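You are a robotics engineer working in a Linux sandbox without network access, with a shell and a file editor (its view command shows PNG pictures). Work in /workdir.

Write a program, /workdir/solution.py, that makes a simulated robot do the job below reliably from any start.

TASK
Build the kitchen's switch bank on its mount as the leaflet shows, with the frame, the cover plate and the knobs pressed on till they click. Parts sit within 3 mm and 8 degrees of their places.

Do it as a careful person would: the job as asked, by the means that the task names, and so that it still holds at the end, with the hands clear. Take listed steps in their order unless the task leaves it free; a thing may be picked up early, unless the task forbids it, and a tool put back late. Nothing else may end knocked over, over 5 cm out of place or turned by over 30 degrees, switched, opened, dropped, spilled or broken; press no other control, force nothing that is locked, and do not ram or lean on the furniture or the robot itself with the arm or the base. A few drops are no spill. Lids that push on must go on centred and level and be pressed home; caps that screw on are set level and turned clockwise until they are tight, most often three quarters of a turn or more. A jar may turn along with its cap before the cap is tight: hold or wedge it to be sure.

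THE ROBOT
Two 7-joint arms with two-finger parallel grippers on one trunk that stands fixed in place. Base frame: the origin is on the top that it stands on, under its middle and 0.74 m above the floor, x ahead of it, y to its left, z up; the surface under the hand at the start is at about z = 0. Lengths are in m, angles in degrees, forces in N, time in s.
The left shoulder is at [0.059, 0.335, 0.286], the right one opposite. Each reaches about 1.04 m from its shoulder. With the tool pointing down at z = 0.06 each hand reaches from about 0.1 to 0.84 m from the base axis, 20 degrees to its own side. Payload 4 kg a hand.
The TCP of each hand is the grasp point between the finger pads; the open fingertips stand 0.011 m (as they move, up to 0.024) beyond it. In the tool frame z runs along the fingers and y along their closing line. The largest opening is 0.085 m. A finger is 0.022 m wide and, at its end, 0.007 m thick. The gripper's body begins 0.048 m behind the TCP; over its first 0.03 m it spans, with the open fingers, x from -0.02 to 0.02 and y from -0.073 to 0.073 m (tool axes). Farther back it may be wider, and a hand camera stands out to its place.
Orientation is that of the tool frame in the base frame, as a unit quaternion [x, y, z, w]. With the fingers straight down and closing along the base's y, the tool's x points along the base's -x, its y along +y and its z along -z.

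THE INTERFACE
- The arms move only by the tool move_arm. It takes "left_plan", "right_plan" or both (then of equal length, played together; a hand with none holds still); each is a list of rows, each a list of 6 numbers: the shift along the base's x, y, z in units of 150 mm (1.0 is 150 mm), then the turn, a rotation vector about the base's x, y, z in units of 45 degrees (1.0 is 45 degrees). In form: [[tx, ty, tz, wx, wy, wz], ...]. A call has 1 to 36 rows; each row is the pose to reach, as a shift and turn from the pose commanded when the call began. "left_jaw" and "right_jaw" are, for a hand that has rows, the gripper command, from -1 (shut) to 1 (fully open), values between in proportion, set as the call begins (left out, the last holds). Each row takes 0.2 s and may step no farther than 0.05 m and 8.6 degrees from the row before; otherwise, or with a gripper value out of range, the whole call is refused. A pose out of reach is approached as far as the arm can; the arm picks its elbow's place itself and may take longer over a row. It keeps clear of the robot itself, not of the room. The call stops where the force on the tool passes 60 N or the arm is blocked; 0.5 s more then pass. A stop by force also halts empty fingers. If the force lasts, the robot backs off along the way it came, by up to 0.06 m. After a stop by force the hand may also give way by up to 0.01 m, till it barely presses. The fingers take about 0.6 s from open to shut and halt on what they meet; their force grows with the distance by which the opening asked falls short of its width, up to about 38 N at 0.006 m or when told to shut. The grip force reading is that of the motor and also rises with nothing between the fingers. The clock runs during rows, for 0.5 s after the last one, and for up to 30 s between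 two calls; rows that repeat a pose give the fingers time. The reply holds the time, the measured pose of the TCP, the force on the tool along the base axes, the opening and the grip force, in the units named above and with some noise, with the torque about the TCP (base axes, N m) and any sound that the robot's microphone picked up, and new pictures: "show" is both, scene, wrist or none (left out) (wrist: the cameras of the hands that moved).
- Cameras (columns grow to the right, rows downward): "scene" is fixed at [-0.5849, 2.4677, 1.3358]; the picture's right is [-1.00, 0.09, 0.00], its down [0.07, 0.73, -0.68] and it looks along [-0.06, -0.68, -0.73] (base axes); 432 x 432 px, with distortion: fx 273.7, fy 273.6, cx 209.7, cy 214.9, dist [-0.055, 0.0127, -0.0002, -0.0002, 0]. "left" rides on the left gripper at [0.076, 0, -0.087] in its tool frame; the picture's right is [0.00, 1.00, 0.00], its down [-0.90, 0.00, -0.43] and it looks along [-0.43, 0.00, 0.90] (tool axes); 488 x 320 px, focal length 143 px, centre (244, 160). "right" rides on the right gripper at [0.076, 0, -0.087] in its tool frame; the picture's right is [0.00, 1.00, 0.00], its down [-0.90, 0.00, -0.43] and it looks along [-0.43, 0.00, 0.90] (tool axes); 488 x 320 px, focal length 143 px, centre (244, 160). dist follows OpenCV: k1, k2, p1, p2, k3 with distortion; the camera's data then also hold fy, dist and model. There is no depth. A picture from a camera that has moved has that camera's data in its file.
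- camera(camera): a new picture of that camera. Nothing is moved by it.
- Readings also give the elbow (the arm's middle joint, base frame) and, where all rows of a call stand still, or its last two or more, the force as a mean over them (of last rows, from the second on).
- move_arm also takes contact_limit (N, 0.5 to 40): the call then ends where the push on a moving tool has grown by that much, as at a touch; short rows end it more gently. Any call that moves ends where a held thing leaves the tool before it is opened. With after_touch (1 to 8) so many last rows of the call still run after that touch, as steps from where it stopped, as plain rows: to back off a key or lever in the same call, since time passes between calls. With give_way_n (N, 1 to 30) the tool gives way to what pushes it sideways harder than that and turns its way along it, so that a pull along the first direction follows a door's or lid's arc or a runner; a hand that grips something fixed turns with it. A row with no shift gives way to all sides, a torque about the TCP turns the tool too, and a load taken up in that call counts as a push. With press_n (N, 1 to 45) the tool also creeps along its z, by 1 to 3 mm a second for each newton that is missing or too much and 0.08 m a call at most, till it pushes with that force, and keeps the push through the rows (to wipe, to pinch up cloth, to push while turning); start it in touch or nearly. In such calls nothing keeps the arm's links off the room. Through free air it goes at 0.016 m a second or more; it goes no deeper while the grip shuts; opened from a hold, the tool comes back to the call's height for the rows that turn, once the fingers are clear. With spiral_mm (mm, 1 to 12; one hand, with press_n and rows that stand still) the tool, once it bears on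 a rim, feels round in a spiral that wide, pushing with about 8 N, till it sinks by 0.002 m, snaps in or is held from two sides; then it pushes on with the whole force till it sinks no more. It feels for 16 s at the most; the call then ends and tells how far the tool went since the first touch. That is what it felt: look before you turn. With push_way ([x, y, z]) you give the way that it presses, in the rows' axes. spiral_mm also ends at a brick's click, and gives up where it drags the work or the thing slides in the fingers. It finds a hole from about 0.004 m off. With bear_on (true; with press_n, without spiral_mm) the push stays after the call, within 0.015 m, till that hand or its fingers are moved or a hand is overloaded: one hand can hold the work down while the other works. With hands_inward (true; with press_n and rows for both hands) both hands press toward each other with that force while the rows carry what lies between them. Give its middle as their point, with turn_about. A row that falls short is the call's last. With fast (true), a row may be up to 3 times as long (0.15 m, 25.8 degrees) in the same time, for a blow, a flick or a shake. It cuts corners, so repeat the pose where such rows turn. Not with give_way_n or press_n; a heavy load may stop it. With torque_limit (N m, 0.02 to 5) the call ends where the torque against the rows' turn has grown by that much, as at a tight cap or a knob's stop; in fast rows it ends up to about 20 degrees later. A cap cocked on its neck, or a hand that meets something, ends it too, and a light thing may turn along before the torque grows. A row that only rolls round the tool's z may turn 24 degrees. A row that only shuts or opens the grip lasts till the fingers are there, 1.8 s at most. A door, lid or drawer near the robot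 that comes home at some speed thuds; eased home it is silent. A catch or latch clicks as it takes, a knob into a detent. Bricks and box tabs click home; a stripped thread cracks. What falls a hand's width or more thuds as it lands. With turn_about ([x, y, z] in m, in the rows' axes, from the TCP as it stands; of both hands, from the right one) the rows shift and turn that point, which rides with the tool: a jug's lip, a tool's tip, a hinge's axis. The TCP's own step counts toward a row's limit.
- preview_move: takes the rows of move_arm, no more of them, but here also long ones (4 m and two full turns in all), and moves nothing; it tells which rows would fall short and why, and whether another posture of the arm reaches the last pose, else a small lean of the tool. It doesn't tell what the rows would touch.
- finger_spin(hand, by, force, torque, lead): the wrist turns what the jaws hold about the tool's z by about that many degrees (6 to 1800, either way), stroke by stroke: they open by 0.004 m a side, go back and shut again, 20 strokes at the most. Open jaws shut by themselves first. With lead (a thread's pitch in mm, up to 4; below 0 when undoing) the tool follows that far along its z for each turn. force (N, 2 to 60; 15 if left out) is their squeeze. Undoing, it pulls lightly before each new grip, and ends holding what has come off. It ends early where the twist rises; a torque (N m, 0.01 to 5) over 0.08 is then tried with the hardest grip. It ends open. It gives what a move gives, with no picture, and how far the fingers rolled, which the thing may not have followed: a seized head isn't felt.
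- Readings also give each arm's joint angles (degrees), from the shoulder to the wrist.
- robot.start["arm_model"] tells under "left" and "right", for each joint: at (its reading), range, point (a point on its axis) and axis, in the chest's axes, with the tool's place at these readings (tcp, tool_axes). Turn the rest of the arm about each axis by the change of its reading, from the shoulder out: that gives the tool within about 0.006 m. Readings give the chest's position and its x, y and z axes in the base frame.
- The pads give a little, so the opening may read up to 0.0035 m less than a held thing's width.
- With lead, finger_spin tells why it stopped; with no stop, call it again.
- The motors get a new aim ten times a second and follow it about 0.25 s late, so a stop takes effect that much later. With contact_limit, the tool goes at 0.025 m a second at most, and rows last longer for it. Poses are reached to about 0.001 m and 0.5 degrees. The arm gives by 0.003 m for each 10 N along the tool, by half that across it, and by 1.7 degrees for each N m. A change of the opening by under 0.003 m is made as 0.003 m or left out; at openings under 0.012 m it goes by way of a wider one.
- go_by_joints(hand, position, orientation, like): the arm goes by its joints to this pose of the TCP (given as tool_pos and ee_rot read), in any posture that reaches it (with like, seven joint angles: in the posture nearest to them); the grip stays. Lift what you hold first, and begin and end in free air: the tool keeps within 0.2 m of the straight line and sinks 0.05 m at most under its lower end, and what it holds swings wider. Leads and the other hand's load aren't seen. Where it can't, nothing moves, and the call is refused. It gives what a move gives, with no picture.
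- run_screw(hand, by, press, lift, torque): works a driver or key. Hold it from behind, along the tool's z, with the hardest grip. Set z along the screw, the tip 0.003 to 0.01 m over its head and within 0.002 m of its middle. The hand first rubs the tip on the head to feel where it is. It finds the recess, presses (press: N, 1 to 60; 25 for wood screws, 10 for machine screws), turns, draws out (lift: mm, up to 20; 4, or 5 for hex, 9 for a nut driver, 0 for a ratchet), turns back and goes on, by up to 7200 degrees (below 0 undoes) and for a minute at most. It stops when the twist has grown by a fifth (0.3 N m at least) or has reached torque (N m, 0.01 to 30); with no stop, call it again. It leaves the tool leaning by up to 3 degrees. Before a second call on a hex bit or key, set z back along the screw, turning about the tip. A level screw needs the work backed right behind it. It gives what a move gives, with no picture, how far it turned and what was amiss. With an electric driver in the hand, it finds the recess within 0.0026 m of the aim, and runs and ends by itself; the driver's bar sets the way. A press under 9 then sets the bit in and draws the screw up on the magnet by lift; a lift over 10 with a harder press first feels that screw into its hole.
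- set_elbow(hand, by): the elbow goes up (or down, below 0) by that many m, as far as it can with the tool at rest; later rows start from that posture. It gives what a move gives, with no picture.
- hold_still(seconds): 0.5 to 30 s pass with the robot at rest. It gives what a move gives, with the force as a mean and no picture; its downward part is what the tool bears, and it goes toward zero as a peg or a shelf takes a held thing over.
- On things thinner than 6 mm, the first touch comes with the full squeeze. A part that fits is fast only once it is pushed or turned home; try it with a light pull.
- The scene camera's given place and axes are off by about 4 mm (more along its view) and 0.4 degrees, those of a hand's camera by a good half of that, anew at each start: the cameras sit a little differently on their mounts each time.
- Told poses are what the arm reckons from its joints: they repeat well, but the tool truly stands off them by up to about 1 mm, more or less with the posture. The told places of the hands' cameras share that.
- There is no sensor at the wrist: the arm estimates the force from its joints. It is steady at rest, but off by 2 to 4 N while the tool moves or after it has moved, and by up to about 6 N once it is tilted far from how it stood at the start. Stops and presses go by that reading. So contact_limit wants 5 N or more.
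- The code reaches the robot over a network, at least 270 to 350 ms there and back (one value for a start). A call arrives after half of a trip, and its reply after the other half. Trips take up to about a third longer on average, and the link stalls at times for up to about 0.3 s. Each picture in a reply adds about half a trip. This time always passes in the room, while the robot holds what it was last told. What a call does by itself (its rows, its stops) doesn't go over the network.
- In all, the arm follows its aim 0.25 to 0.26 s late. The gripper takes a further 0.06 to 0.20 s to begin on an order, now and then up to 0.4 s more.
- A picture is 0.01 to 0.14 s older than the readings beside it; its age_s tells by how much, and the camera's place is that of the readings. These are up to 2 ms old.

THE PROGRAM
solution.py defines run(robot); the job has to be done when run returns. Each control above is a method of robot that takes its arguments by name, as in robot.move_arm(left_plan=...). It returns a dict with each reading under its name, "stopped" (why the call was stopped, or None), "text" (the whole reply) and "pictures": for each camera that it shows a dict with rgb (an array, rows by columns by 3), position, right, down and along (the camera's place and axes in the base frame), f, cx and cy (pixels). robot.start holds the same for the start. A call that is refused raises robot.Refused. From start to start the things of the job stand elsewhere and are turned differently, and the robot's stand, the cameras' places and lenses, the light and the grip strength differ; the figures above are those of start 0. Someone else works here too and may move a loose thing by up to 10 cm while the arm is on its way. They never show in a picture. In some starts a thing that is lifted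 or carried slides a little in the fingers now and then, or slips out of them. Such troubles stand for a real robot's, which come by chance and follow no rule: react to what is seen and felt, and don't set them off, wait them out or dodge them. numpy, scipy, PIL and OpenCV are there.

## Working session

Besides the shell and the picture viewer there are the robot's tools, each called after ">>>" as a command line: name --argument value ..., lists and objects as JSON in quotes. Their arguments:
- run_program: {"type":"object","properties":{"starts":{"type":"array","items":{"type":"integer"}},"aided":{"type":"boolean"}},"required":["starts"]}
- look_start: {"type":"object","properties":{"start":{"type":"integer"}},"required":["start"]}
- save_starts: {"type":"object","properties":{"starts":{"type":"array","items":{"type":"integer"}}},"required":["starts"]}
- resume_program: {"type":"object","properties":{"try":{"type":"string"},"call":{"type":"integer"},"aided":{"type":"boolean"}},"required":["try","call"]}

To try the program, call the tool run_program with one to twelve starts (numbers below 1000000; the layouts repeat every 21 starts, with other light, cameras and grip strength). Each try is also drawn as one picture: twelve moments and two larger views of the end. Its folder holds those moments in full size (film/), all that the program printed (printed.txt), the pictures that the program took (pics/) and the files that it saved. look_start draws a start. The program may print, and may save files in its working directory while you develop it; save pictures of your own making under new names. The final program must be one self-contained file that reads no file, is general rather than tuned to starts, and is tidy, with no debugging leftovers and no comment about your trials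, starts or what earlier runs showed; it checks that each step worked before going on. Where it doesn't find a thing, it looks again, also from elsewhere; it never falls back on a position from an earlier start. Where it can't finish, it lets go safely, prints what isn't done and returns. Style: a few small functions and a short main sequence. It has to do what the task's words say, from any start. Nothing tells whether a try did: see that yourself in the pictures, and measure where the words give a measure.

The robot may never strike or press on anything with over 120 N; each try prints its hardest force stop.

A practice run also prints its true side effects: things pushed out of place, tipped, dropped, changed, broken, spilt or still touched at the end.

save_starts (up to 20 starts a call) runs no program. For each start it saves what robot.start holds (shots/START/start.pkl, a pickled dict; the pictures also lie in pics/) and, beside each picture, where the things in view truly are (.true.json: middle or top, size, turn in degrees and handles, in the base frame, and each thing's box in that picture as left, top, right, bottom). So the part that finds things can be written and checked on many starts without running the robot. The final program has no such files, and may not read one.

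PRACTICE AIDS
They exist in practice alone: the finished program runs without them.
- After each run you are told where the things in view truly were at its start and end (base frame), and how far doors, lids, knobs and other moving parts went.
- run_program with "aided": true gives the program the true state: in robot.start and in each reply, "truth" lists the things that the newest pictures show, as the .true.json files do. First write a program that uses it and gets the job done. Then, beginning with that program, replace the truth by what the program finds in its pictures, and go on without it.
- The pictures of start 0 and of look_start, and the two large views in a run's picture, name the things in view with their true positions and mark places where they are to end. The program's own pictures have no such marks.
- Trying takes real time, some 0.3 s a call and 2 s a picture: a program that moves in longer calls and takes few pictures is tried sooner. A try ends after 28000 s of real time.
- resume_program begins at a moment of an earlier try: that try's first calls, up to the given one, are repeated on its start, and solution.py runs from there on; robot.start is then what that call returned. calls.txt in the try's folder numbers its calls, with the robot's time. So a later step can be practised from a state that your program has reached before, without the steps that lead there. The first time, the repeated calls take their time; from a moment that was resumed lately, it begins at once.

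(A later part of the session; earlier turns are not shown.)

```bash
cd /workdir; cat src/3_vision.py src/4_find.py
```

```text
# ---------------------------------------------------------------- seeing

def tint(rgb):
    """Green over red and green over blue, as logarithms."""
    return np.log((rgb[..., 1:2] + 4) / (rgb[..., ::2] + 4))


class View:
    """The hand camera's newest picture, with the pose of the hand and what has changed since an earlier view from there."""

    def __init__(self, hand, earlier):
        picture = hand.reply["pictures"]["left"]
        self.rgb = cv2.GaussianBlur(picture["rgb"].astype(np.float32), (0, 0), 0.6)
        self.told = rigid(picture["position"], Rot.from_matrix(np.c_[picture["right"], picture["down"], picture["along"]]))
        self.tint = tint(cv2.GaussianBlur(self.rgb, (0, 0), 0.6))
        self.f, self.centre = picture["f"], np.array([picture["cx"], picture["cy"]]) - 0.5
        self.tool, self.joints = hand.at, hand.joints
        self.hand = [box.put(hand.at) for box in hand_boxes(hand.opening)[:11]]
        self.correct(hand.camera_error)
        self.changed = self.differences(earlier) if earlier else None

    def correct(self, camera_error):
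        self.camera = self.told @ twist(camera_error)
        self.eye = self.camera[:3, 3]

    def project(self, points):
        local = (points - self.eye) @ self.camera[:3, :3]
        return self.centre + self.f * local[..., :2] / np.maximum(local[..., 2:], 1e-3)

    def on_level(self, pixels, z):
        rays = np.c_[(pixels - self.centre) / self.f, np.ones(len(pixels))] @ self.camera[:3, :3].T
        return self.eye + rays * (z - self.eye[2]) / np.minimum(rays[:, 2:], -0.05)

    def sample(self, pixels, image=None):
        grid = pixels.reshape(len(pixels), -1, 2).astype(np.float32)
        values = cv2.remap(self.rgb if image is None else image, grid, None, cv2.INTER_LINEAR, borderMode=cv2.BORDER_REPLICATE)
        return values.reshape(pixels.shape[:-1] + values.shape[2:])

    def sees(self, points, blockers=()):
        seen = (np.abs(self.project(points) - self.centre) < self.centre - 3).all(-1)
        for boxes, margin in ((self.hand, 0.0012), (blockers, -0.0002)):
            for box in boxes:
                seen[seen] = ~box.hides(points[seen], self.eye, margin)
        return seen

    def differences(self, earlier):
        pixels = np.indices(self.rgb.shape[:2])[::-1].reshape(2, -1).T
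        then = earlier.sample(earlier.project(self.on_level(pixels, 0.03)).reshape(*self.rgb.shape[:2], 2))
        ratio = cv2.GaussianBlur(np.log((self.rgb + 15) / (then + 15)), (0, 0), 0.8)
        changed = np.float32(norm(ratio - np.median(ratio, (0, 1)), axis=2) > 0.15)
        return cv2.morphologyEx(changed, cv2.MORPH_CLOSE, np.ones((3, 3), np.uint8))

    def outline(self, things, blockers=()):
        """The samples of the things' edges that this picture shows: points and directions."""
        shown = []
        for thing in things:
            edges = thing.shape.edges
            to_eye = moved(inv(thing.at), self.eye[None]) - edges[:, :3]
            one, two = (to_eye * edges[:, 6:9]).sum(1) > 0, (to_eye * edges[:, 9:12]).sum(1) > 0
            edges = edges[np.where(edges[:, 12] > 0, one != two, one | two)]
            shown.append(np.c_[moved(thing.at, edges[:, :3]), edges[:, 3:6] @ thing.at[:3, :3].T])
        shown = np.vstack(shown)
        return shown[self.sees(shown[:, :3], [*boxes_of(things), *blockers])]

    def across(self, edges, shift=np.eye(4)):
        """The pixels of these samples, and the directions along and across their edges."""
        pixels = self.project(moved(shift, edges[:, :3]))
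        along = self.project(moved(shift, edges[:, :3] + MM * edges[:, 3:])) - pixels
        along /= norm(along, axis=-1, keepdims=True) + 1e-9
        return pixels, along, along[..., ::-1] * (-1, 1)

    def contrast(self, edges, shifts):
        """For each shift, how many of the samples then lie on an edge of the picture that runs their way."""
        pixels, along, normal = self.across(edges, shifts)
        light = self.sample(pixels).mean(-1) + 25
        step, drift = (norm(self.sample(pixels + 0.7 * way) - self.sample(pixels - 0.7 * way), axis=-1) / light for way in (normal, along))
        return ((step - drift) / (step + drift + 0.12)).sum(1)

    def snap(self, edges, reach):
        """Find the picture's edge within reach pixels of each sample: samples, found pixels, normals and weights."""
        if not len(edges):
            return np.zeros((0, 3)), np.zeros((0, 2)), np.zeros((0, 2)), np.zeros(0)
        pixels, along, normal = self.across(edges)
        steps = np.arange(-reach - 1, reach + 1.01, 0.25)
        line = pixels[:, None] + steps[:, None] * normal[:, None]
        profile = sum(self.sample(line + side * along[:, None]) for side in (-0.8, 0, 0.8)) / 3
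        slope, steps = norm(profile[:, 6:] - profile[:, :-6], axis=2), steps[4:-4]
        before, here, after = slope[:, :-2], slope[:, 1:-1], slope[:, 2:]
        merit = np.sqrt(here) * np.exp(-(steps / reach) ** 2) * ((here >= before) & (here > after))
        pick = np.arange(len(edges)), merit.argmax(1)
        shift = steps[pick[1]] + 0.125 * (before - after)[pick] / np.minimum((before + after - 2 * here)[pick], -1e-6)
        weight = (merit[pick] > 0) * np.clip((here[pick] - 3) / 12, 0, 1)
        return edges[:, :3], pixels + np.clip(shift, -reach, reach)[:, None] * normal, normal, weight


def misfit(view, shift, snapped):
    points, found, normal, _ = snapped
    return ((view.project(moved(shift, points)) - found) * normal).sum(-1)


ON_TABLE = (10, 10, 0.1, 0.05, 0.05, 15)


def fit(views, things, freedom=ON_TABLE, blockers=(), pivot=None, reaches=(4, 3, 2, 1.5, 1.5)):
    """Lay the edges of things on those of the pictures; freedom is how far they may be off, in mm and degrees of the pivot's axes.

    Gives the shift that takes them there, and the share of the edges in view that were found.
    """
    pivot = things[0].at if pivot is None else pivot
    sigma = np.r_[np.multiply(freedom[:3], MM), np.radians(freedom[3:])]

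    def shift(six):
        return pivot @ twist(six) @ inv(pivot)

    six = np.zeros(6)
    for reach in reaches:
        back, now = inv(shift(six)), [thing.put(shift(six)) for thing in things]
        snaps = [view.snap(view.outline(now, blockers), reach) for view in views]
        strength = np.concatenate([snapped[3] for snapped in snaps])
        if len(strength) < 12:
            return np.eye(4), 0.0
        for _ in range(3):
            trials = np.array([shift(six + nudge) @ back for nudge in np.eye(7, 6, -1) * 1e-5])
            errors = np.hstack([misfit(view, trials, snapped) for view, snapped in zip(views, snaps)])
            slope = (errors[1:] - errors[0]) / 1e-5
            weighted = slope * strength / (1 + (errors[0] / (0.3 * reach)) ** 2)
            six -= np.linalg.solve(weighted @ slope.T + np.diag(sigma ** -2), weighted @ errors[0] + six / sigma ** 2)
    return shift(six), float(np.mean(strength * np.exp(-(errors[0] / 0.8) ** 2)))


def refit(views, thing, freedom=ON_TABLE, blockers=(), **options):
    shift, share = fit(views, [thing], freedom, blockers, **options)
    return thing.put(shift), share


def search(views, thing, spans, blockers=(), pivot=None):
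    """Try every shift of a grid; spans gives its values in mm and degrees for each of the pivot's axes. Gives the thing and its score."""
    pivot = thing.at if pivot is None else pivot
    six = np.array(list(product(*spans)), float)
    shifts = pivot @ rigid(six[:, :3] * MM, Rot.from_rotvec(six[:, 3:], degrees=True)) @ inv(pivot)
    total, count = np.zeros(len(shifts)), 5
    for view in views:
        edges, weight = view.outline([thing], blockers), min(1, (0.3 / apart(view.camera, thing.at)) ** 3)
        if len(edges):
            total, count = total + weight * view.contrast(edges, shifts), count + weight * len(edges)
    return thing.put(shifts[total.argmax()]), total.max() / count


def span(reach, step):
    return np.arange(-(reach // step), reach // step + 1) * step


def blobs(mask, least):
    count, labels, stats, _ = cv2.connectedComponentsWithStats(mask.astype(np.uint8))
    return [np.argwhere(labels == i) for i in range(1, count) if stats[i, cv2.CC_STAT_AREA] >= least]


def bounds(points):
    """Middle, width, length and yaw of the least oblong round the points, with its length along its own y."""
    middle, (a, b), yaw = cv2.minAreaRect(np.float32(points[:, :2]))
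    return np.array(middle), min(a, b), max(a, b), yaw if a < b else yaw + 90


def find_mount(views):
    """The mount, by the blue strip at its end."""
    best, best_share = None, 0.4
    for view in views:
        red, green, blue = np.moveaxis(view.rgb, 2, 0)
        for blob in blobs((blue > 1.5 * red + 8) & (blue > 1.25 * green + 5), 30):
            middle, wide, long, yaw = bounds(view.on_level(blob[:, ::-1], 0.04))
            if 0.085 < long < 0.125 and wide < 0.03 and norm(middle) < 1 and (best is None or abs(norm(middle - best[:2, 3]) - 0.139) > 0.02):
                for side in (90, -90):
                    guess = Thing("mount", pose((*middle, 0), yaw + side) @ pose((0, -0.139, 0)))
                    mount, share = refit(views, guess, (10, 10, 4, 1, 1, 10), reaches=(6, 5, 4, 3, 2, 2))
                    if share > best_share:
                        best, best_share = mount.at, share
    return best


def calibrate(views, mount):
    """Solve for the camera's true seat on the hand and for the mount, from views with the hand turned different ways."""
    sigma = np.r_[[3 * MM] * 3, [0.007] * 3, 1, 1, 0.3 * MM, 1] / 8
    values = np.r_[np.zeros(6), mount[:2, 3], 0, yaw_of(mount)]
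    prior = values.copy()

    def apply(x):
        for view in views:
            view.correct(x[:6])
        return pose(x[6:9], x[9])

    def errors(x):
        shift = apply(x) @ inv(at)
        return np.concatenate([misfit(view, shift, snapped) * snapped[3] for view, snapped in zip(views, snaps)])

    for reach in (6, 4, 3, 2, 1.5):
        at = apply(values)
        snaps = [view.snap(view.outline([Thing("mount", at)], ROBOT_BOXES), reach) for view in views]
        values = least_squares(lambda x: np.r_[np.arcsinh(errors(x) * 4 / reach) * reach / 4, (x - prior) / sigma / 8], values,
                               x_scale="jac", max_nfev=8).x
    return values[:6], apply(values)



# ---------------------------------------------------------------- finding the loose things

CELL = 2 * MM
FAMILIES = {  # looks; heights and yaws of the search in the chart; further turns and reach (mm, degrees) in the pictures; least merit
    "leaflet": ([("leaflet", "upright")], [0.006], span(12, 2), [0], (4, 40), 2, 1.2),
    "cover": ([("cover", "upright"), ("cover", "head down")], [0.018, 0.005], span(90, 3), [0, 180], (4, 4), 2, 1.6),
    "frame": ([("frame", "upright")], [0.005], span(90, 3), [0], (4, 4), 2, 1.3),
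    "module": ([("white", "upright"), ("dimmer", "upright")], [0.028], range(0, 180, 30), [0, 45, 90, 135], (4, 4), 20, 1.3),
    "knob": ([("knob", "upright")], [0.011], [0], [0], (4, 4), 0, 1.25)}


def family_of(thing):
    return "module" if thing.kind in MODULES else thing.kind


def grid(low, high, z):
    return np.stack(np.meshgrid(np.arange(low[0], high[0], CELL), np.arange(low[1], high[1], CELL), z, indexing="ij"), -1)[:, :, 0]


def depth_in(boxes, points):
    return np.min([box.distance(points) for box in boxes], 0)


def lump(cloud):
    """A stand-in for the part that a cloud of points belongs to."""
    middle, _, long, yaw = bounds(cloud)
    kind, at = "lump", pose(cloud.mean(0))
    if long > 0.15:
        (x, y, z), middle = np.polyfit(moved(inv(pose((*middle, 0), yaw)), cloud)[:, 1], cloud, 1)
        kind, at = "long lump", pose(middle, np.degrees(np.arctan2(-x, y)), roll=np.degrees(np.arctan(z)))
    return Thing(kind, raised(at, max(np.percentile(moved(inv(at), cloud)[:, 2], 5) - 0.01, -at[2, 3])))


def distinct(rated):
    """Pairs of merit and thing, the best first, without the worse ones at the same place."""
    kept = []
    for merit, thing in sorted(rated, key=lambda pair: -pair[0]):
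        if all(apart(thing.footing, other.footing) > 0.018 for _, other in kept):
            kept.append((merit, thing))
    return kept


def table_tint(views, mount):
    points = grid(mount[:2, 3] - (0.2, 0.3), mount[:2, 3] + (0.2, 0.3), 0)[::5, ::5].reshape(-1, 3)
    seen = [view.sample(view.project(points), view.tint)[view.sees(points, Thing("mount", mount).boxes + ROBOT_BOXES)] for view in views]
    return np.median(np.vstack(seen), 0)


class Chart:
    """What is left of the space over the bench when every ray that meets the green top is carved away."""

    def __init__(self, views, mount):
        self.views, self.green = views, table_tint(views, mount)
        self.floor = grid(mount[:2, 3] - (0.34, 0.46), mount[:2, 3] + (0.42, 0.42), 0)
        self.bare = []
        for view in views:
            off = self.green - view.tint
            bare = np.clip(1 - np.maximum(off @ (0.55, 0.83) / 0.16, np.abs(off @ (0.83, -0.55)) / 0.2 - 0.8), 0, 1)
            pixels = np.argwhere(bare > 0)
            bare[tuple(pixels[~view.sees(view.on_level(pixels[:, ::-1], 0), ROBOT_BOXES)].T)] = 0
            self.bare.append(bare.astype(np.float32))

    def solid(self, z, step=1):
        points = self.floor[::step, ::step] + (0, 0, z)
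        free = [view.sample(view.project(points), bare) * np.clip((0.75 - norm(points - view.eye, axis=2)) / 0.3, 0, 1)
                for view, bare in zip(self.views, self.bare)]
        return np.float32(np.clip(1.25 - 1.5 * np.max(free, 0), 0, 1))

    def guesses(self, thing, z, yaws, taken, count):
        """The places on the table where the thing, turned by one of the yaws, best fills the slice at height z."""
        solid, size = self.solid(z), round(np.abs(thing.shape.edges[:, :3]).max() / CELL + 12) * CELL
        patch, scores = grid((-size, -size), (size + MM, size + MM), z), []
        for yaw in yaws:
            depth = depth_in(thing.put(pose(yaw=yaw)).boxes, patch)
            inside, round_it = depth < -0.4 * MM, (depth > 2 * MM) & (depth < 8 * MM)
            scores.append(cv2.filter2D(solid, -1, np.float32(2 * inside / inside.sum() - round_it / round_it.sum())) - 1)
        score, best_yaw = np.max(scores, 0), np.argmax(scores, 0)
        score[depth_in(taken, self.floor + (0, 0, 4 * MM)) < 6 * MM] = 0
        for _ in range(count):
            cell = np.unravel_index(score.argmax(), score.shape)
            if score[cell] > 0.1:
                yield thing.put(pose(self.floor[cell], yaws[best_yaw[cell]])), score[cell]
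            score[norm(self.floor - self.floor[cell], axis=2) < 0.02] = 0

    def find(self, family, taken, count):
        """The count best things of a family, by how well they fill the chart and fit the pictures' edges."""
        looks, heights, yaws, flips, reach, turn, least = FAMILIES[family]
        guesses = (guess for z in heights for guess in self.guesses(resting(*looks[0]), z, yaws, taken, count + 5))
        rated = []
        while sum(merit > least + 0.5 for merit, _ in distinct(rated)) < count and (pair := next(guesses, None)):
            guess, fill = pair
            tries = [locate(self.views, resting(*look).put(guess.at @ pose(yaw=flip)), taken, reach, turn) for look in looks for flip in flips]
            thing, score = max(tries, key=lambda found: found[1])
            rated.append((fill + 2 * score + self.silhouette(thing), thing))
            SC(family, thing, fill, score, tries)
        D(family, np.array([m for m, _ in distinct(rated)]))
        return [thing for merit, thing in distinct(rated)[:count] if merit > least]

    def lumps(self, known, handled):
        """Clouds of points that rest on something, are not carved away, and have changed in most views or lie in the handled boxes."""
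        views = [view for view in self.views if view.changed is not None]
        if not views:
            return []
        heights = np.arange(3 * MM, 0.095, 2 * CELL)
        points = np.array([self.floor[::2, ::2] + (0, 0, z) for z in heights])
        changed = np.array([[view.sample(view.project(level), view.changed) for level in points] for view in views])
        solid = np.array([self.solid(z, 2) > 0.5 for z in heights])
        new = solid & (changed.sum(0) > 1.5)
        weights = np.array([view.sees(points[new], known) / norm(points[new] - view.eye, axis=1) ** 3 for view in views])
        new[new] = ((weights * changed[:, new]).sum(0) > 0.8 * weights.sum(0)) & (np.count_nonzero(weights, 0) > 1)
        new[solid] |= depth_in(handled + [TABLE], points[solid]) < 0
        new[new] = depth_in(known, points[new]) > 2 * MM
        labels, count = ndimage.label(ndimage.binary_opening(new, np.ones((2, 2, 2))))
        clouds = sorted((points[labels == i + 1] for i in range(count)), key=len, reverse=True)
        D('clouds', [(len(c), *np.round(c.mean(0) * 1e3).astype(int).tolist()) for c in clouds[:8]])
        return [cloud for cloud in clouds if len(cloud) > 25 and depth_in(known + [TABLE], cloud).min() < 0.017][:4]

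    def silhouette(self, thing):
        """How well the thing covers what is not bare table, with bare table round it."""
        total, weights = 0, 1e-6
        for view, bare in zip(self.views, self.bare):
            inside, weight = np.zeros(bare.shape, np.uint8), apart(view.camera, thing.at) ** -2
            for box in thing.boxes:
                cv2.fillConvexPoly(inside, cv2.convexHull(np.int32(view.project(box.corners) * 8)), 1, shift=3)
            if inside.sum() > 20 and view.sees(thing.corners).mean() > 0.7:
                round_it = cv2.dilate(inside, np.ones((7, 7), np.uint8)) > inside
                total, weights = total + weight * (bare[round_it].mean() / 2 - bare[inside > 0].mean()), weights + weight
        return total / weights

    def recognise(self, spot, kinds, blockers):
        """The small part of one of these kinds that rests on the table at this spot, whichever way up, or None."""
        ways = [(kind, rest, yaw) for kind, rest, yaw in product(kinds, RESTS, range(0, 360, 45))
                if (kind in MODULES and (yaw < 180 or rest != "upright")) or (rest, yaw) == ("upright", 0) or (rest == "flat" and yaw < 180)]
        tries = [locate(self.views, resting(kind, rest).put(pose((*spot[:2], 0), yaw)), blockers, (6, 6), 20) for kind, rest, yaw in ways]
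        merits = [score + self.silhouette(thing) for thing, score in tries]
        thing = tries[np.argmax(merits)][0]
        D('ways', ' '.join('%s/%s %.2f' % (*key, max(s for (t, _), s in zip(tries, merits) if (t.kind, t.rest) == key)) for key in dict.fromkeys(way[:2] for way in ways)))
        if thing.kind == "knob":
            other = resting("knob", "flat" if thing.upset else "head down").put(thing.footing @ pose(yaw=180))
            D('plain', plainness(thing, self.views, blockers), plainness(other, self.views, blockers))
            thing = max(thing, other, key=lambda knob: plainness(knob, self.views, blockers))
        return thing if max(merits) > 0.35 else None

    def named(self, module, blockers):
        """Tell the switches apart by the colour of the rocker."""
        if module.kind != "white" or module.upset:
            return module
        top = moved(module.at, np.array(list(product((-3, 0, 3), (-5, 0, 5), [38]))) * MM)
        seen = [view.sample(view.project(top), view.tint)[view.sees(top, blockers)] for view in self.views if apart(view.camera, module.at) < 0.45]
        reddish, bluish = self.green - np.median(np.vstack([*seen, self.green]), 0)
        module.kind = "orange" if bluish < -0.2 else "red" if reddish > 0.26 else "white"
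        return module

    def clutter(self, known):
        """All that is neither bare table nor within the blur round the known boxes."""
        taken = (self.solid(4 * MM) > 0.6) & (depth_in(known, self.floor + (0, 0, 4 * MM)) > 0.03)
        taken = cv2.morphologyEx(np.uint8(taken), cv2.MORPH_OPEN, np.ones((3, 3), np.uint8))
        return Clutter(pose(self.floor.mean((0, 1))), np.r_[np.array(taken.shape) * CELL / 2, 0.085],
                       room=cv2.distanceTransform(1 - taken, cv2.DIST_L2, 5) * CELL)


@dataclass
class Clutter(Box):
    """Things of unknown shape, taken to be as high as the box; room tells how far each cell is from them."""
    room: np.ndarray = None

    def distance(self, points):
        cells = ((self.local(points) + self.half)[..., :2] / CELL).astype(int).clip(0, np.array(self.room.shape) - 1)
        return np.maximum(self.room[cells[..., 0], cells[..., 1]], super().distance(points))


def locate(views, thing, blockers, reach, turn):
    """Search near a thing that rests on the table, then fit it. Gives the thing and its score."""
    views = [view for view in views if apart(view.camera, thing.at) < 0.6]
    step = 1 if thing.kind in ("frame", "cover", "leaflet") else 5
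    turns = span(0 if thing.kind == "knob" and thing.rest != "flat" else turn, step)
    thing, _ = search(views, thing, [span(reach[0], 1.3), span(reach[1], 1.3), [0], [0], [0], turns], blockers, thing.footing)
    thing, _ = refit(views, thing, (2, 2, 0.01, 0.01, 0.01, step if len(turns) > 1 else 0.01), blockers, pivot=thing.footing, reaches=(2, 1.5, 1.5))
    return search(views, thing, [[0]] * 6, blockers)


def plainness(knob, views, blockers):
    """How bright the middle of a knob's top is against the rest of it; the hole of its underside would be dark."""
    spots = moved(knob.at, np.c_[np.vstack([(0, 0), ring(7)]), np.full(25, 13.5)] * MM)
    lights = [view.sample(view.project(spots)).mean(1) + 10 for view in views
              if (view.eye - spots[0]) @ knob.at[:3, 2] > 0.3 * norm(view.eye - spots[0]) and view.sees(spots, blockers).mean() > 0.8]
    return np.median([light[0] / np.median(light[1:]) for light in lights] or [0.75])
```

```bash
cd /workdir; cat src/5_grasp.py src/6_bench.py
```

```text
# ---------------------------------------------------------------- choosing a grasp

HOVER = 0.055
PLAY = 14 * MM
LEANS = range(-18, 61, 6)
SYMMETRY = {"cover": [0], "knob": range(0, 360, 15)}


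@dataclass(eq=False)
class Grasp:
    """The tool's pose in the thing's frame, the thing's width there, whether the pads hold it square, and their play as they come down."""
    tool: np.ndarray
    width: float
    cost: float
    square: bool = True
    play: float = PLAY

    @property
    def opening(self):
        return self.width + self.play

    def put(self, at):
        return replace(self, tool=at @ self.tool)


def pad(width, lean, lowest):
    """A leaning tool with its pads' lowest corner at a height in mm, and the points of a pad."""
    points = np.array(list(product(np.linspace(-11, 11, 23), [0], np.linspace(-37, 0, 38)))) * MM + (0, 0, fingertip(width * MM))
    tool = tool_pose((0, 0, 0), 0, lean)
    tool = raised(tool, lowest * MM - moved(tool, points)[:, 2].min())
    return tool, moved(tool, points) / MM


def pinch(yaw, width, lowest, band, leans=LEANS, aside=(0,), cost=0.0, square=True):
    """Grasps with the pads' touch on a band of the thing's height centred, or aside; sizes in mm."""
    grasps = []
    for lean in leans:
        tool, points = pad(width, lean, lowest)
        middle = points[(points[:, 2] > band[0]) & (points[:, 2] < band[1]), 0].mean()
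        grasps += [Grasp(pose(yaw=yaw) @ pose(((x - middle) * MM, 0, 0)) @ tool, width * MM, cost + ((lean - 15) / 15) ** 2 + abs(x), square)
                   for x in aside]
    return grasps


@lru_cache
def firm_grasps(kind):
    """Grasps that are good for fitting a part."""
    if kind == "frame":
        return pinch(0, 55, 1.5, (0, 8), range(0, 25, 6)) + pinch(90, 48, 1.5, (0, 8), cost=6)
    if kind == "cover":
        return pinch(90, 57, 4, (0, 21)) + pinch(-90, 57, 4, (0, 21))
    if kind == "knob":
        return pinch(0, 21, 2.5, (0, 14), aside=(-4, 0, 4))
    return pinch(0, 32, 18, (23, 31), aside=(-4, 0, 4)) + pinch(90, 24, 18, (23, 31), aside=(-4, 0, 4), cost=2)


@lru_cache
def loose_grasps(kind, rest):
    """Grasps that are good enough to take a part out of a tight spot."""
    thing, grasps = resting(kind, rest), []
    if kind in LUMPS:
        yaws, width, play, aside = ([90], 52, 32 * MM, span(60, 30)) if thing.long else (range(0, 180, 15), 36, 20 * MM, [0])
        grasps = [replace(grasp, play=play, cost=grasp.cost / 6 + 2 * lowest) for yaw, lowest in product(yaws, np.arange(2.5, 27, 3))
                  for grasp in pinch(yaw, width, lowest, (0, lowest + 10), aside=aside, square=False)]
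    elif thing.long:
        grasps = [replace(grasp, square=not thing.upset) for grasp in firm_grasps(kind)]
    else:
        lowests, band = ((18, 22), (23, 31)) if kind in MODULES and not thing.upset else ((2.5, 6), (0, 14))
        for yaw, lowest in product(range(0, 360 if thing.upset else 15 if kind == "knob" else 180, 15), lowests):
            width = np.ptp(thing.put(pose(yaw=-yaw)).corners[:, 1]) / MM + (kind == "knob")
            grasps += pinch(yaw, width, lowest, band, aside=(-5, 0, 5), square=False, cost=3 * (yaw % 90 > 0) + (lowest - lowests[0]) / 2)
    return [grasp.put(inv(thing.at)) for grasp in grasps]


@lru_cache
def turning_grasps(kind):
    """Grasps from a slant, which clear the table both where the part stands on one end and where it lies on its side."""
    sides = [(0, 21, 21)] if kind == "knob" else [(0, 32, 24), (90, 24, 32)]
    grasps = []
    for (yaw, width, thick), lean, rest in product(sides, (-42, -30, -18, 48, 60, 72), ("upright", "head down")):
        tool, points = pad(width, lean, 14 if kind in MODULES and rest == "upright" else 2.5)
        x = 3 - thick / 2 - points[:, 0].min() if lean > 0 else thick / 2 - 3 - points[:, 0].max()
        grasps.append(Grasp(inv(resting(kind, rest).at) @ pose(yaw=yaw) @ pose((x * MM, 0, 0)) @ tool, width * MM, 0, False))
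    return grasps


def pushes(thing):
    """Ways of setting the shut fingertips on a part's top."""
    top = resting(thing.kind, thing.rest).corners[:, 2].max() / MM
    return [replace(grasp, cost=grasp.cost + abs(y), play=0).put(inv(thing.at) @ thing.footing @ pose(yaw=yaw) @ pose((0, y * MM, 0)))
            for yaw in range(0, 360, 15) for grasp in pinch(0, 0, top, (top - 1, top + 0.5)) for y in (-5, 0, 5)]


@dataclass(eq=False)
class Stand:
    """Where the tool takes or leaves a thing, the shift from there to where it hovers, and the arm's posture as it hovers."""
    thing: Thing
    tool: np.ndarray
    lift: np.ndarray
    joints: np.ndarray
    cost: float


def stands(thing, grasp, obstacles, near, slants=(0, 0.06), turns=None):
    """The ways of coming down on a thing with this grasp, the best first; a slant comes in from the wrist's side."""
    found = []
    for turn in turns or SYMMETRY.get(thing.kind, (0, 180)):
        tool = thing.at @ pose(yaw=turn) @ grasp.tool
        if tool[2, 2] > -0.2 or abs(tool[2, 1]) > 0.3 or not in_reach(tool):
            continue
        snug = gaps([tool], hand_points(round(grasp.width / MM)), obstacles).min() + 2 * MM
        for slant in slants if snug > 0.5 * MM else ():
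            lift = pose(yaw=yaw_of(tool))[:3, :3] @ (-slant, 0, HOVER)
            path = [pose(lift * share) @ tool for share in np.linspace(0, 1, 7)]
            gap = min(snug, gaps(path, hand_points(round(grasp.opening / MM)), obstacles).min())
            joints, cost = posture_for(path[-1], near, 1 / 150) if gap > 0.5 * MM and all(map(in_reach, path)) else (None, 0)
            if joints is not None:
                cost += posture_for(raised(tool, -8 * MM), joints, 1 / 30)[1] + max(0, 6 - gap / MM) ** 2 / 3 + 3 * bool(slant)
                found.append(Stand(thing, tool, pose(lift), joints, cost))
                if gap > min(snug, 6 * MM) - MM:
                    break
    return sorted((stand for stand in found if stand.cost < np.inf), key=lambda stand: stand.cost)


def swings(thing, obstacles, near):
    """Ways of turning a long part end over end in its place, the best first: grasp, stand, and the tool's further poses.

    The hand lifts one end till the part hangs past the upright, stands the other end on the table and lowers the part round that.
    """
    wide, long, high = np.ptp(resting(thing.kind, "upright").corners, axis=0)
    between_pads, found = pose((long / 2 - 0.022, 0, high / 2)), []
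    for yaw, lean in product((90, -90), (54, 42)):
        grasp, = pinch(0, wide / MM, 1.5, (0, high / MM), [lean], [between_pads[0, 3] / MM], square=False)
        place, tools = thing.footing @ pose(yaw=yaw), []
        for angle in (15, 35, 55, 75, 95, 115, 130, 145, 160, 177):
            far_end = (long * (min(angle / 115, 1) - 0.5), 0, high / 2 * abs(np.cos(np.radians(angle))) + 0.01 * (angle < 115))
            part = place @ pose(far_end, pitch=-angle) @ pose((long / 2, 0, -high / 2))
            tools.append(part @ between_pads @ pose(pitch=(160 - lean) * max(0, angle - 115) / 62) @ inv(between_pads) @ grasp.tool)
        grasp = grasp.put(inv(thing.at) @ place)
        for stand in stands(thing, grasp, obstacles, near, [0], [0]):
            chain = list(accumulate(tools, lambda last, tool: posture_for(tool, last[0], 1 / 10) if last[1] < np.inf else last,
                                    initial=(stand.joints, stand.cost)))
            D('swing', yaw, lean, np.array([cost for _, cost in chain]), gaps(tools, hand_points(round(wide / MM)), obstacles).min(1) * 1e3)
            if max(cost for _, cost in chain[1:]) < 25 and gaps(tools, hand_points(round(wide / MM)), obstacles).min() > 2 * MM:
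                found.append((sum(cost for _, cost in chain), grasp, stand, tools))
    return [way[1:] for way in sorted(found, key=lambda way: way[0])]


@dataclass(eq=False)
class Carry:
    """How a thing gets from where it is to another place."""
    grasp: Grasp
    take: Stand
    leave: Stand
    cost: float


def choose(bench, things, places, grasps):
    """The best way of carrying one of the things to one of the places, or None."""
    best, round_places = None, bench.obstacles(things[0] if len(things) == 1 else None)
    for grasp, place in product(sorted(grasps, key=lambda grasp: grasp.cost), places):
        if best and grasp.cost + 4 > best.cost:
            break
        for leave, thing in product(stands(place, replace(grasp, play=PLAY), round_places, bench.hand.joints, [0])[:1], things):
            for take in stands(thing, grasp, bench.obstacles(thing), leave.joints):
                cost = grasp.cost + take.cost + leave.cost + bench.bad_luck(take) + bench.bad_luck(leave)
                if best is None or cost < best.cost:
                    best = Carry(grasp, take, leave, cost)
    return best


# ---------------------------------------------------------------- the bench

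CAMERA = np.array([0.076, 0, -0.087])
UNKNOWN_ROOM = [block(3000, 3000, -100, 110), block(330, 2000, -200, 0, x=165).put(pose((0.43, 0.3, 0), pitch=-54))]
STRAY_PARTS = block(3000, 3000, -100, 40)
FIRST_LOOKS = [(0.28, 0.5), (0.28, 0.25), (0.25, 0.7), (0.3, 0.05)]
WIDE_LOOKS = [(-0.11, 0.2, -45), (0.05, 0.24, -90), (0.2, 0.22, 0), (0.17, 0, 0), (0.2, -0.22, 0), (0.05, -0.22, 90), (-0.11, -0.2, 60)]
CLOSE_LOOKS = [(0.02, -0.12), (0.1, 0), (0.02, 0.12)]


def leaflet_plan(mount):
    """The parts in their places, in the order of the leaflet's steps; the slots count from the mount's blue end."""
    slots = (3.5 - np.arange(8)) * PITCH
    modules = ["dimmer"] * 4 + ["white"] * 2 + ["red", "orange"]
    return [thing.put(mount) for thing in (
        Thing("frame", pose((0, 0, 0.04))),
        *(Thing(kind, pose((0, y, 0.0255), 90)) for kind, y in zip(modules, slots)),
        Thing("cover", pose((0, 0, 0.04))),
        *(Thing("knob", pose((0, y, 0.062))) for y in slots[:4]))]


class Bench:
    """What is known of the bench: what is built, what is still to be fitted, the loose parts and what else is in the way."""

    def __init__(self, hand):
        self.hand = hand
        self.built, self.todo, self.loose = [], [], []
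        self.tried, self.handled, self.frame_rest = [], [], "upright"
        self.fixed, self.foreign = UNKNOWN_ROOM, None
        self.wide_views, self.close_views = [], []
        self.mount = self.floor = None

    def blockers(self, but=None):
        return ROBOT_BOXES + boxes_of(self.built + [thing for thing in self.loose if thing is not but])

    def obstacles(self, but=None):
        return self.fixed + self.blockers(but)

    def bad_luck(self, stand):
        """The extra cost of a grasp that is like those tried in vain."""
        return 10 * sum(apart(stand.tool, tool) < 0.015 and turn_of(inv(tool) @ stand.tool).magnitude() < 0.3 for tool in self.tried)

    def tries_at(self, thing):
        return sum(apart(thing.at, tool) < 0.06 for tool in self.tried)

    def go(self, target, joints=None):
        self.hand.travel(target, self.obstacles() + [STRAY_PARTS], joints)

    def look_from(self, eye, facing, tilt=10):
        """A view from about this place, as a list that is empty where the arm can't get there."""
        away = np.r_[(eye - SHOULDER)[:2], 0]
        eye = eye + away * max(0, 0.13 / norm(away) - 1)
        options = []
        for turn, lean in product(range(-120, 121, 15), (5, 15, 25, 35, 45)):
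            tool = tool_pose(eye, facing + turn, lean) @ pose(-CAMERA)
            joints, cost = posture_for(tool, self.hand.joints)
            if joints is not None and gaps([tool], self.hand.points(), self.obstacles() + [STRAY_PARTS]).min() > 0.015:
                options.append((cost + (turn / 35) ** 2 + ((lean - tilt) / 12) ** 2, tool))
        for _, tool in sorted(options, key=lambda option: option[0])[:4]:
            with suppress(Trouble):
                self.go(tool)
                return [self.hand.look()]
        return []

    def look_wide(self, shift=(0, 0)):
        return [view for x, y, facing in WIDE_LOOKS for view in self.look_from(np.r_[self.mount[:2, 3] + (x, y) + shift, 0.28], facing)]

    def look_near(self, spot):
        return [view for angle in (0, 120, 240) for view in self.look_from(moved(pose(spot, angle), np.array([[0.08, 0, 0.195]]))[0], angle, 35)]

    def look_again(self, earlier_views):
        self.hand.grip(0.085)
        views = []
        for earlier in earlier_views:
            with suppress(Trouble):
                self.go(earlier.tool, earlier.joints)
                views.append(self.hand.look(earlier))
        return views

    def first_survey(self):
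        views = []
        for x, y in FIRST_LOOKS:
            if self.mount is None:
                views += self.look_from(np.array([x, y, 0.36]), 0)
                self.mount = find_mount(views)
        if self.mount is None:
            raise Trouble("the mount was not found")
        self.wide_views = self.look_wide()
        self.close_views = [view for xy in CLOSE_LOOKS for view in self.look_from(np.r_[self.mount[:2, 3] + xy, 0.26], 0, 25)]
        views += self.wide_views + self.close_views
        self.hand.camera_error, self.mount = calibrate(views, self.mount)
        D('cal', self.hand.camera_error * 1e3, six(self.mount))
        self.built, self.todo = [Thing("mount", self.mount)], leaflet_plan(self.mount)
        self.take_stock(views)

    def take_stock(self, views):
        """Find the leaflet and the parts still to be fitted: the large ones, what has changed, the upright ones, then any others.

        Tells whether all of them stand upright on the table.
        """
        chart, found = Chart(views, self.mount), []

        def taken():
            return boxes_of(self.built + found) + ROBOT_BOXES

        def missing(family):
            return sum(family_of(goal) == family for goal in self.todo) - sum(family_of(thing) == family for thing in found)

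        leaflet = chart.find("leaflet", taken(), 1)
        found += leaflet
        found += chart.find("cover", taken(), missing("cover"))
        found += [replace(frame, rest=self.frame_rest) for frame in chart.find("frame", taken(), missing("frame"))]
        clouds = [cloud for cloud in chart.lumps(taken(), boxes_of(self.handled)) if not lump(cloud).long or any(map(missing, LONG_PARTS))]
        self.loose += map(lump, clouds)
        for cloud in clouds:
            D('lump', len(cloud), cloud.mean(0) * 1e3, cloud.min(0) * 1e3, cloud.max(0) * 1e3)
            small = not lump(cloud).long and cloud[:, 2].min() < 0.017
            found.append(small and self.examine(cloud.mean(0), views, taken()) or lump(cloud))
        for family in ("module", "knob"):
            found += chart.find(family, taken(), missing(family))
        for family, like in (("module", resting("white", "flat")), ("knob", resting("knob", "upright"))):
            for guess, _ in chart.guesses(like, 0.011, range(0, 180, 45), taken() + [self.foreign], 2) if self.foreign else ():
                found += filter(None, [missing(family) > 0 and self.examine(guess.footing[:3, 3], views, taken())])
        complete = all(missing(family) <= 0 for family in FAMILIES)
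        self.loose = [chart.named(thing, boxes_of(self.built + leaflet) + ROBOT_BOXES) for thing in found[len(leaflet):]
                      if thing.kind not in LUMPS or not complete]
        D('found', ' '.join('%s%s(%.0f,%.0f,%.0f)' % (t.kind, '/' + t.rest if t.upset else '', *t.footing[:2, 3] * 1e3, yaw_of(t.footing)) for t in found))
        self.floor = chart.floor
        clutter = chart.clutter(taken() + [block(0, 0, 0, 10, radius=130)])
        self.fixed, self.foreign = [TABLE, clutter] + (boxes_of(leaflet) or UNKNOWN_ROOM[1:]), clutter if complete else self.foreign
        return complete and not any(thing.upset for thing in self.loose)

    def examine(self, spot, views, blockers):
        """Make out from close by which small part lies on the table at this spot, or None."""
        D('examine', spot * 1e3)
        kinds = {"white" if goal.kind in ("red", "orange") else goal.kind for goal in self.todo} & {"white", "dimmer", "knob"}
        views = self.look_near(spot * (1, 1, 0)) + sorted(views, key=lambda view: norm(view.eye - spot))[:3]
        return Chart(views, self.mount).recognise(spot, sorted(kinds), blockers)

    def free_places(self, thing, rest):
        """Up to six spots with room for this thing, near it and within easy reach; for each, the ways it could rest there."""
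        step, yaws, spine = (6, range(0, 180, 15), span(110, 36)) if thing.long else (12, [0], np.zeros(1))
        spots = np.vstack([rigid(self.floor[::step, ::step].reshape(-1, 3), turn_of(pose(yaw=yaw))) for yaw in yaws])
        obstacles = [box for box in self.obstacles(thing if thing.long else None) if box is not TABLE]
        room = depth_in(obstacles, moved(spots, (np.outer(spine, (0, 1, 0)) + (0, 0, 4)) * MM)).min(1)
        cost = (norm(spots[:, :3, 3] - thing.at[:3, 3], axis=1) + 2 * np.abs(norm(spots[:, :2, 3] - SHOULDER[:2], axis=1) - 0.33)
                - 5 * room.clip(0, 0.07))
        chosen = []
        for spot in spots[np.argsort(cost)][room[np.argsort(cost)] > 0.04]:
            if all(apart(spot, other) > 0.06 for other in chosen):
                chosen.append(spot)
        return [[resting(thing.kind, rest).put(spot @ pose(yaw=yaw)) for yaw in range(0, 360, 180 if thing.long else 45)] for spot in chosen[:6]]
```

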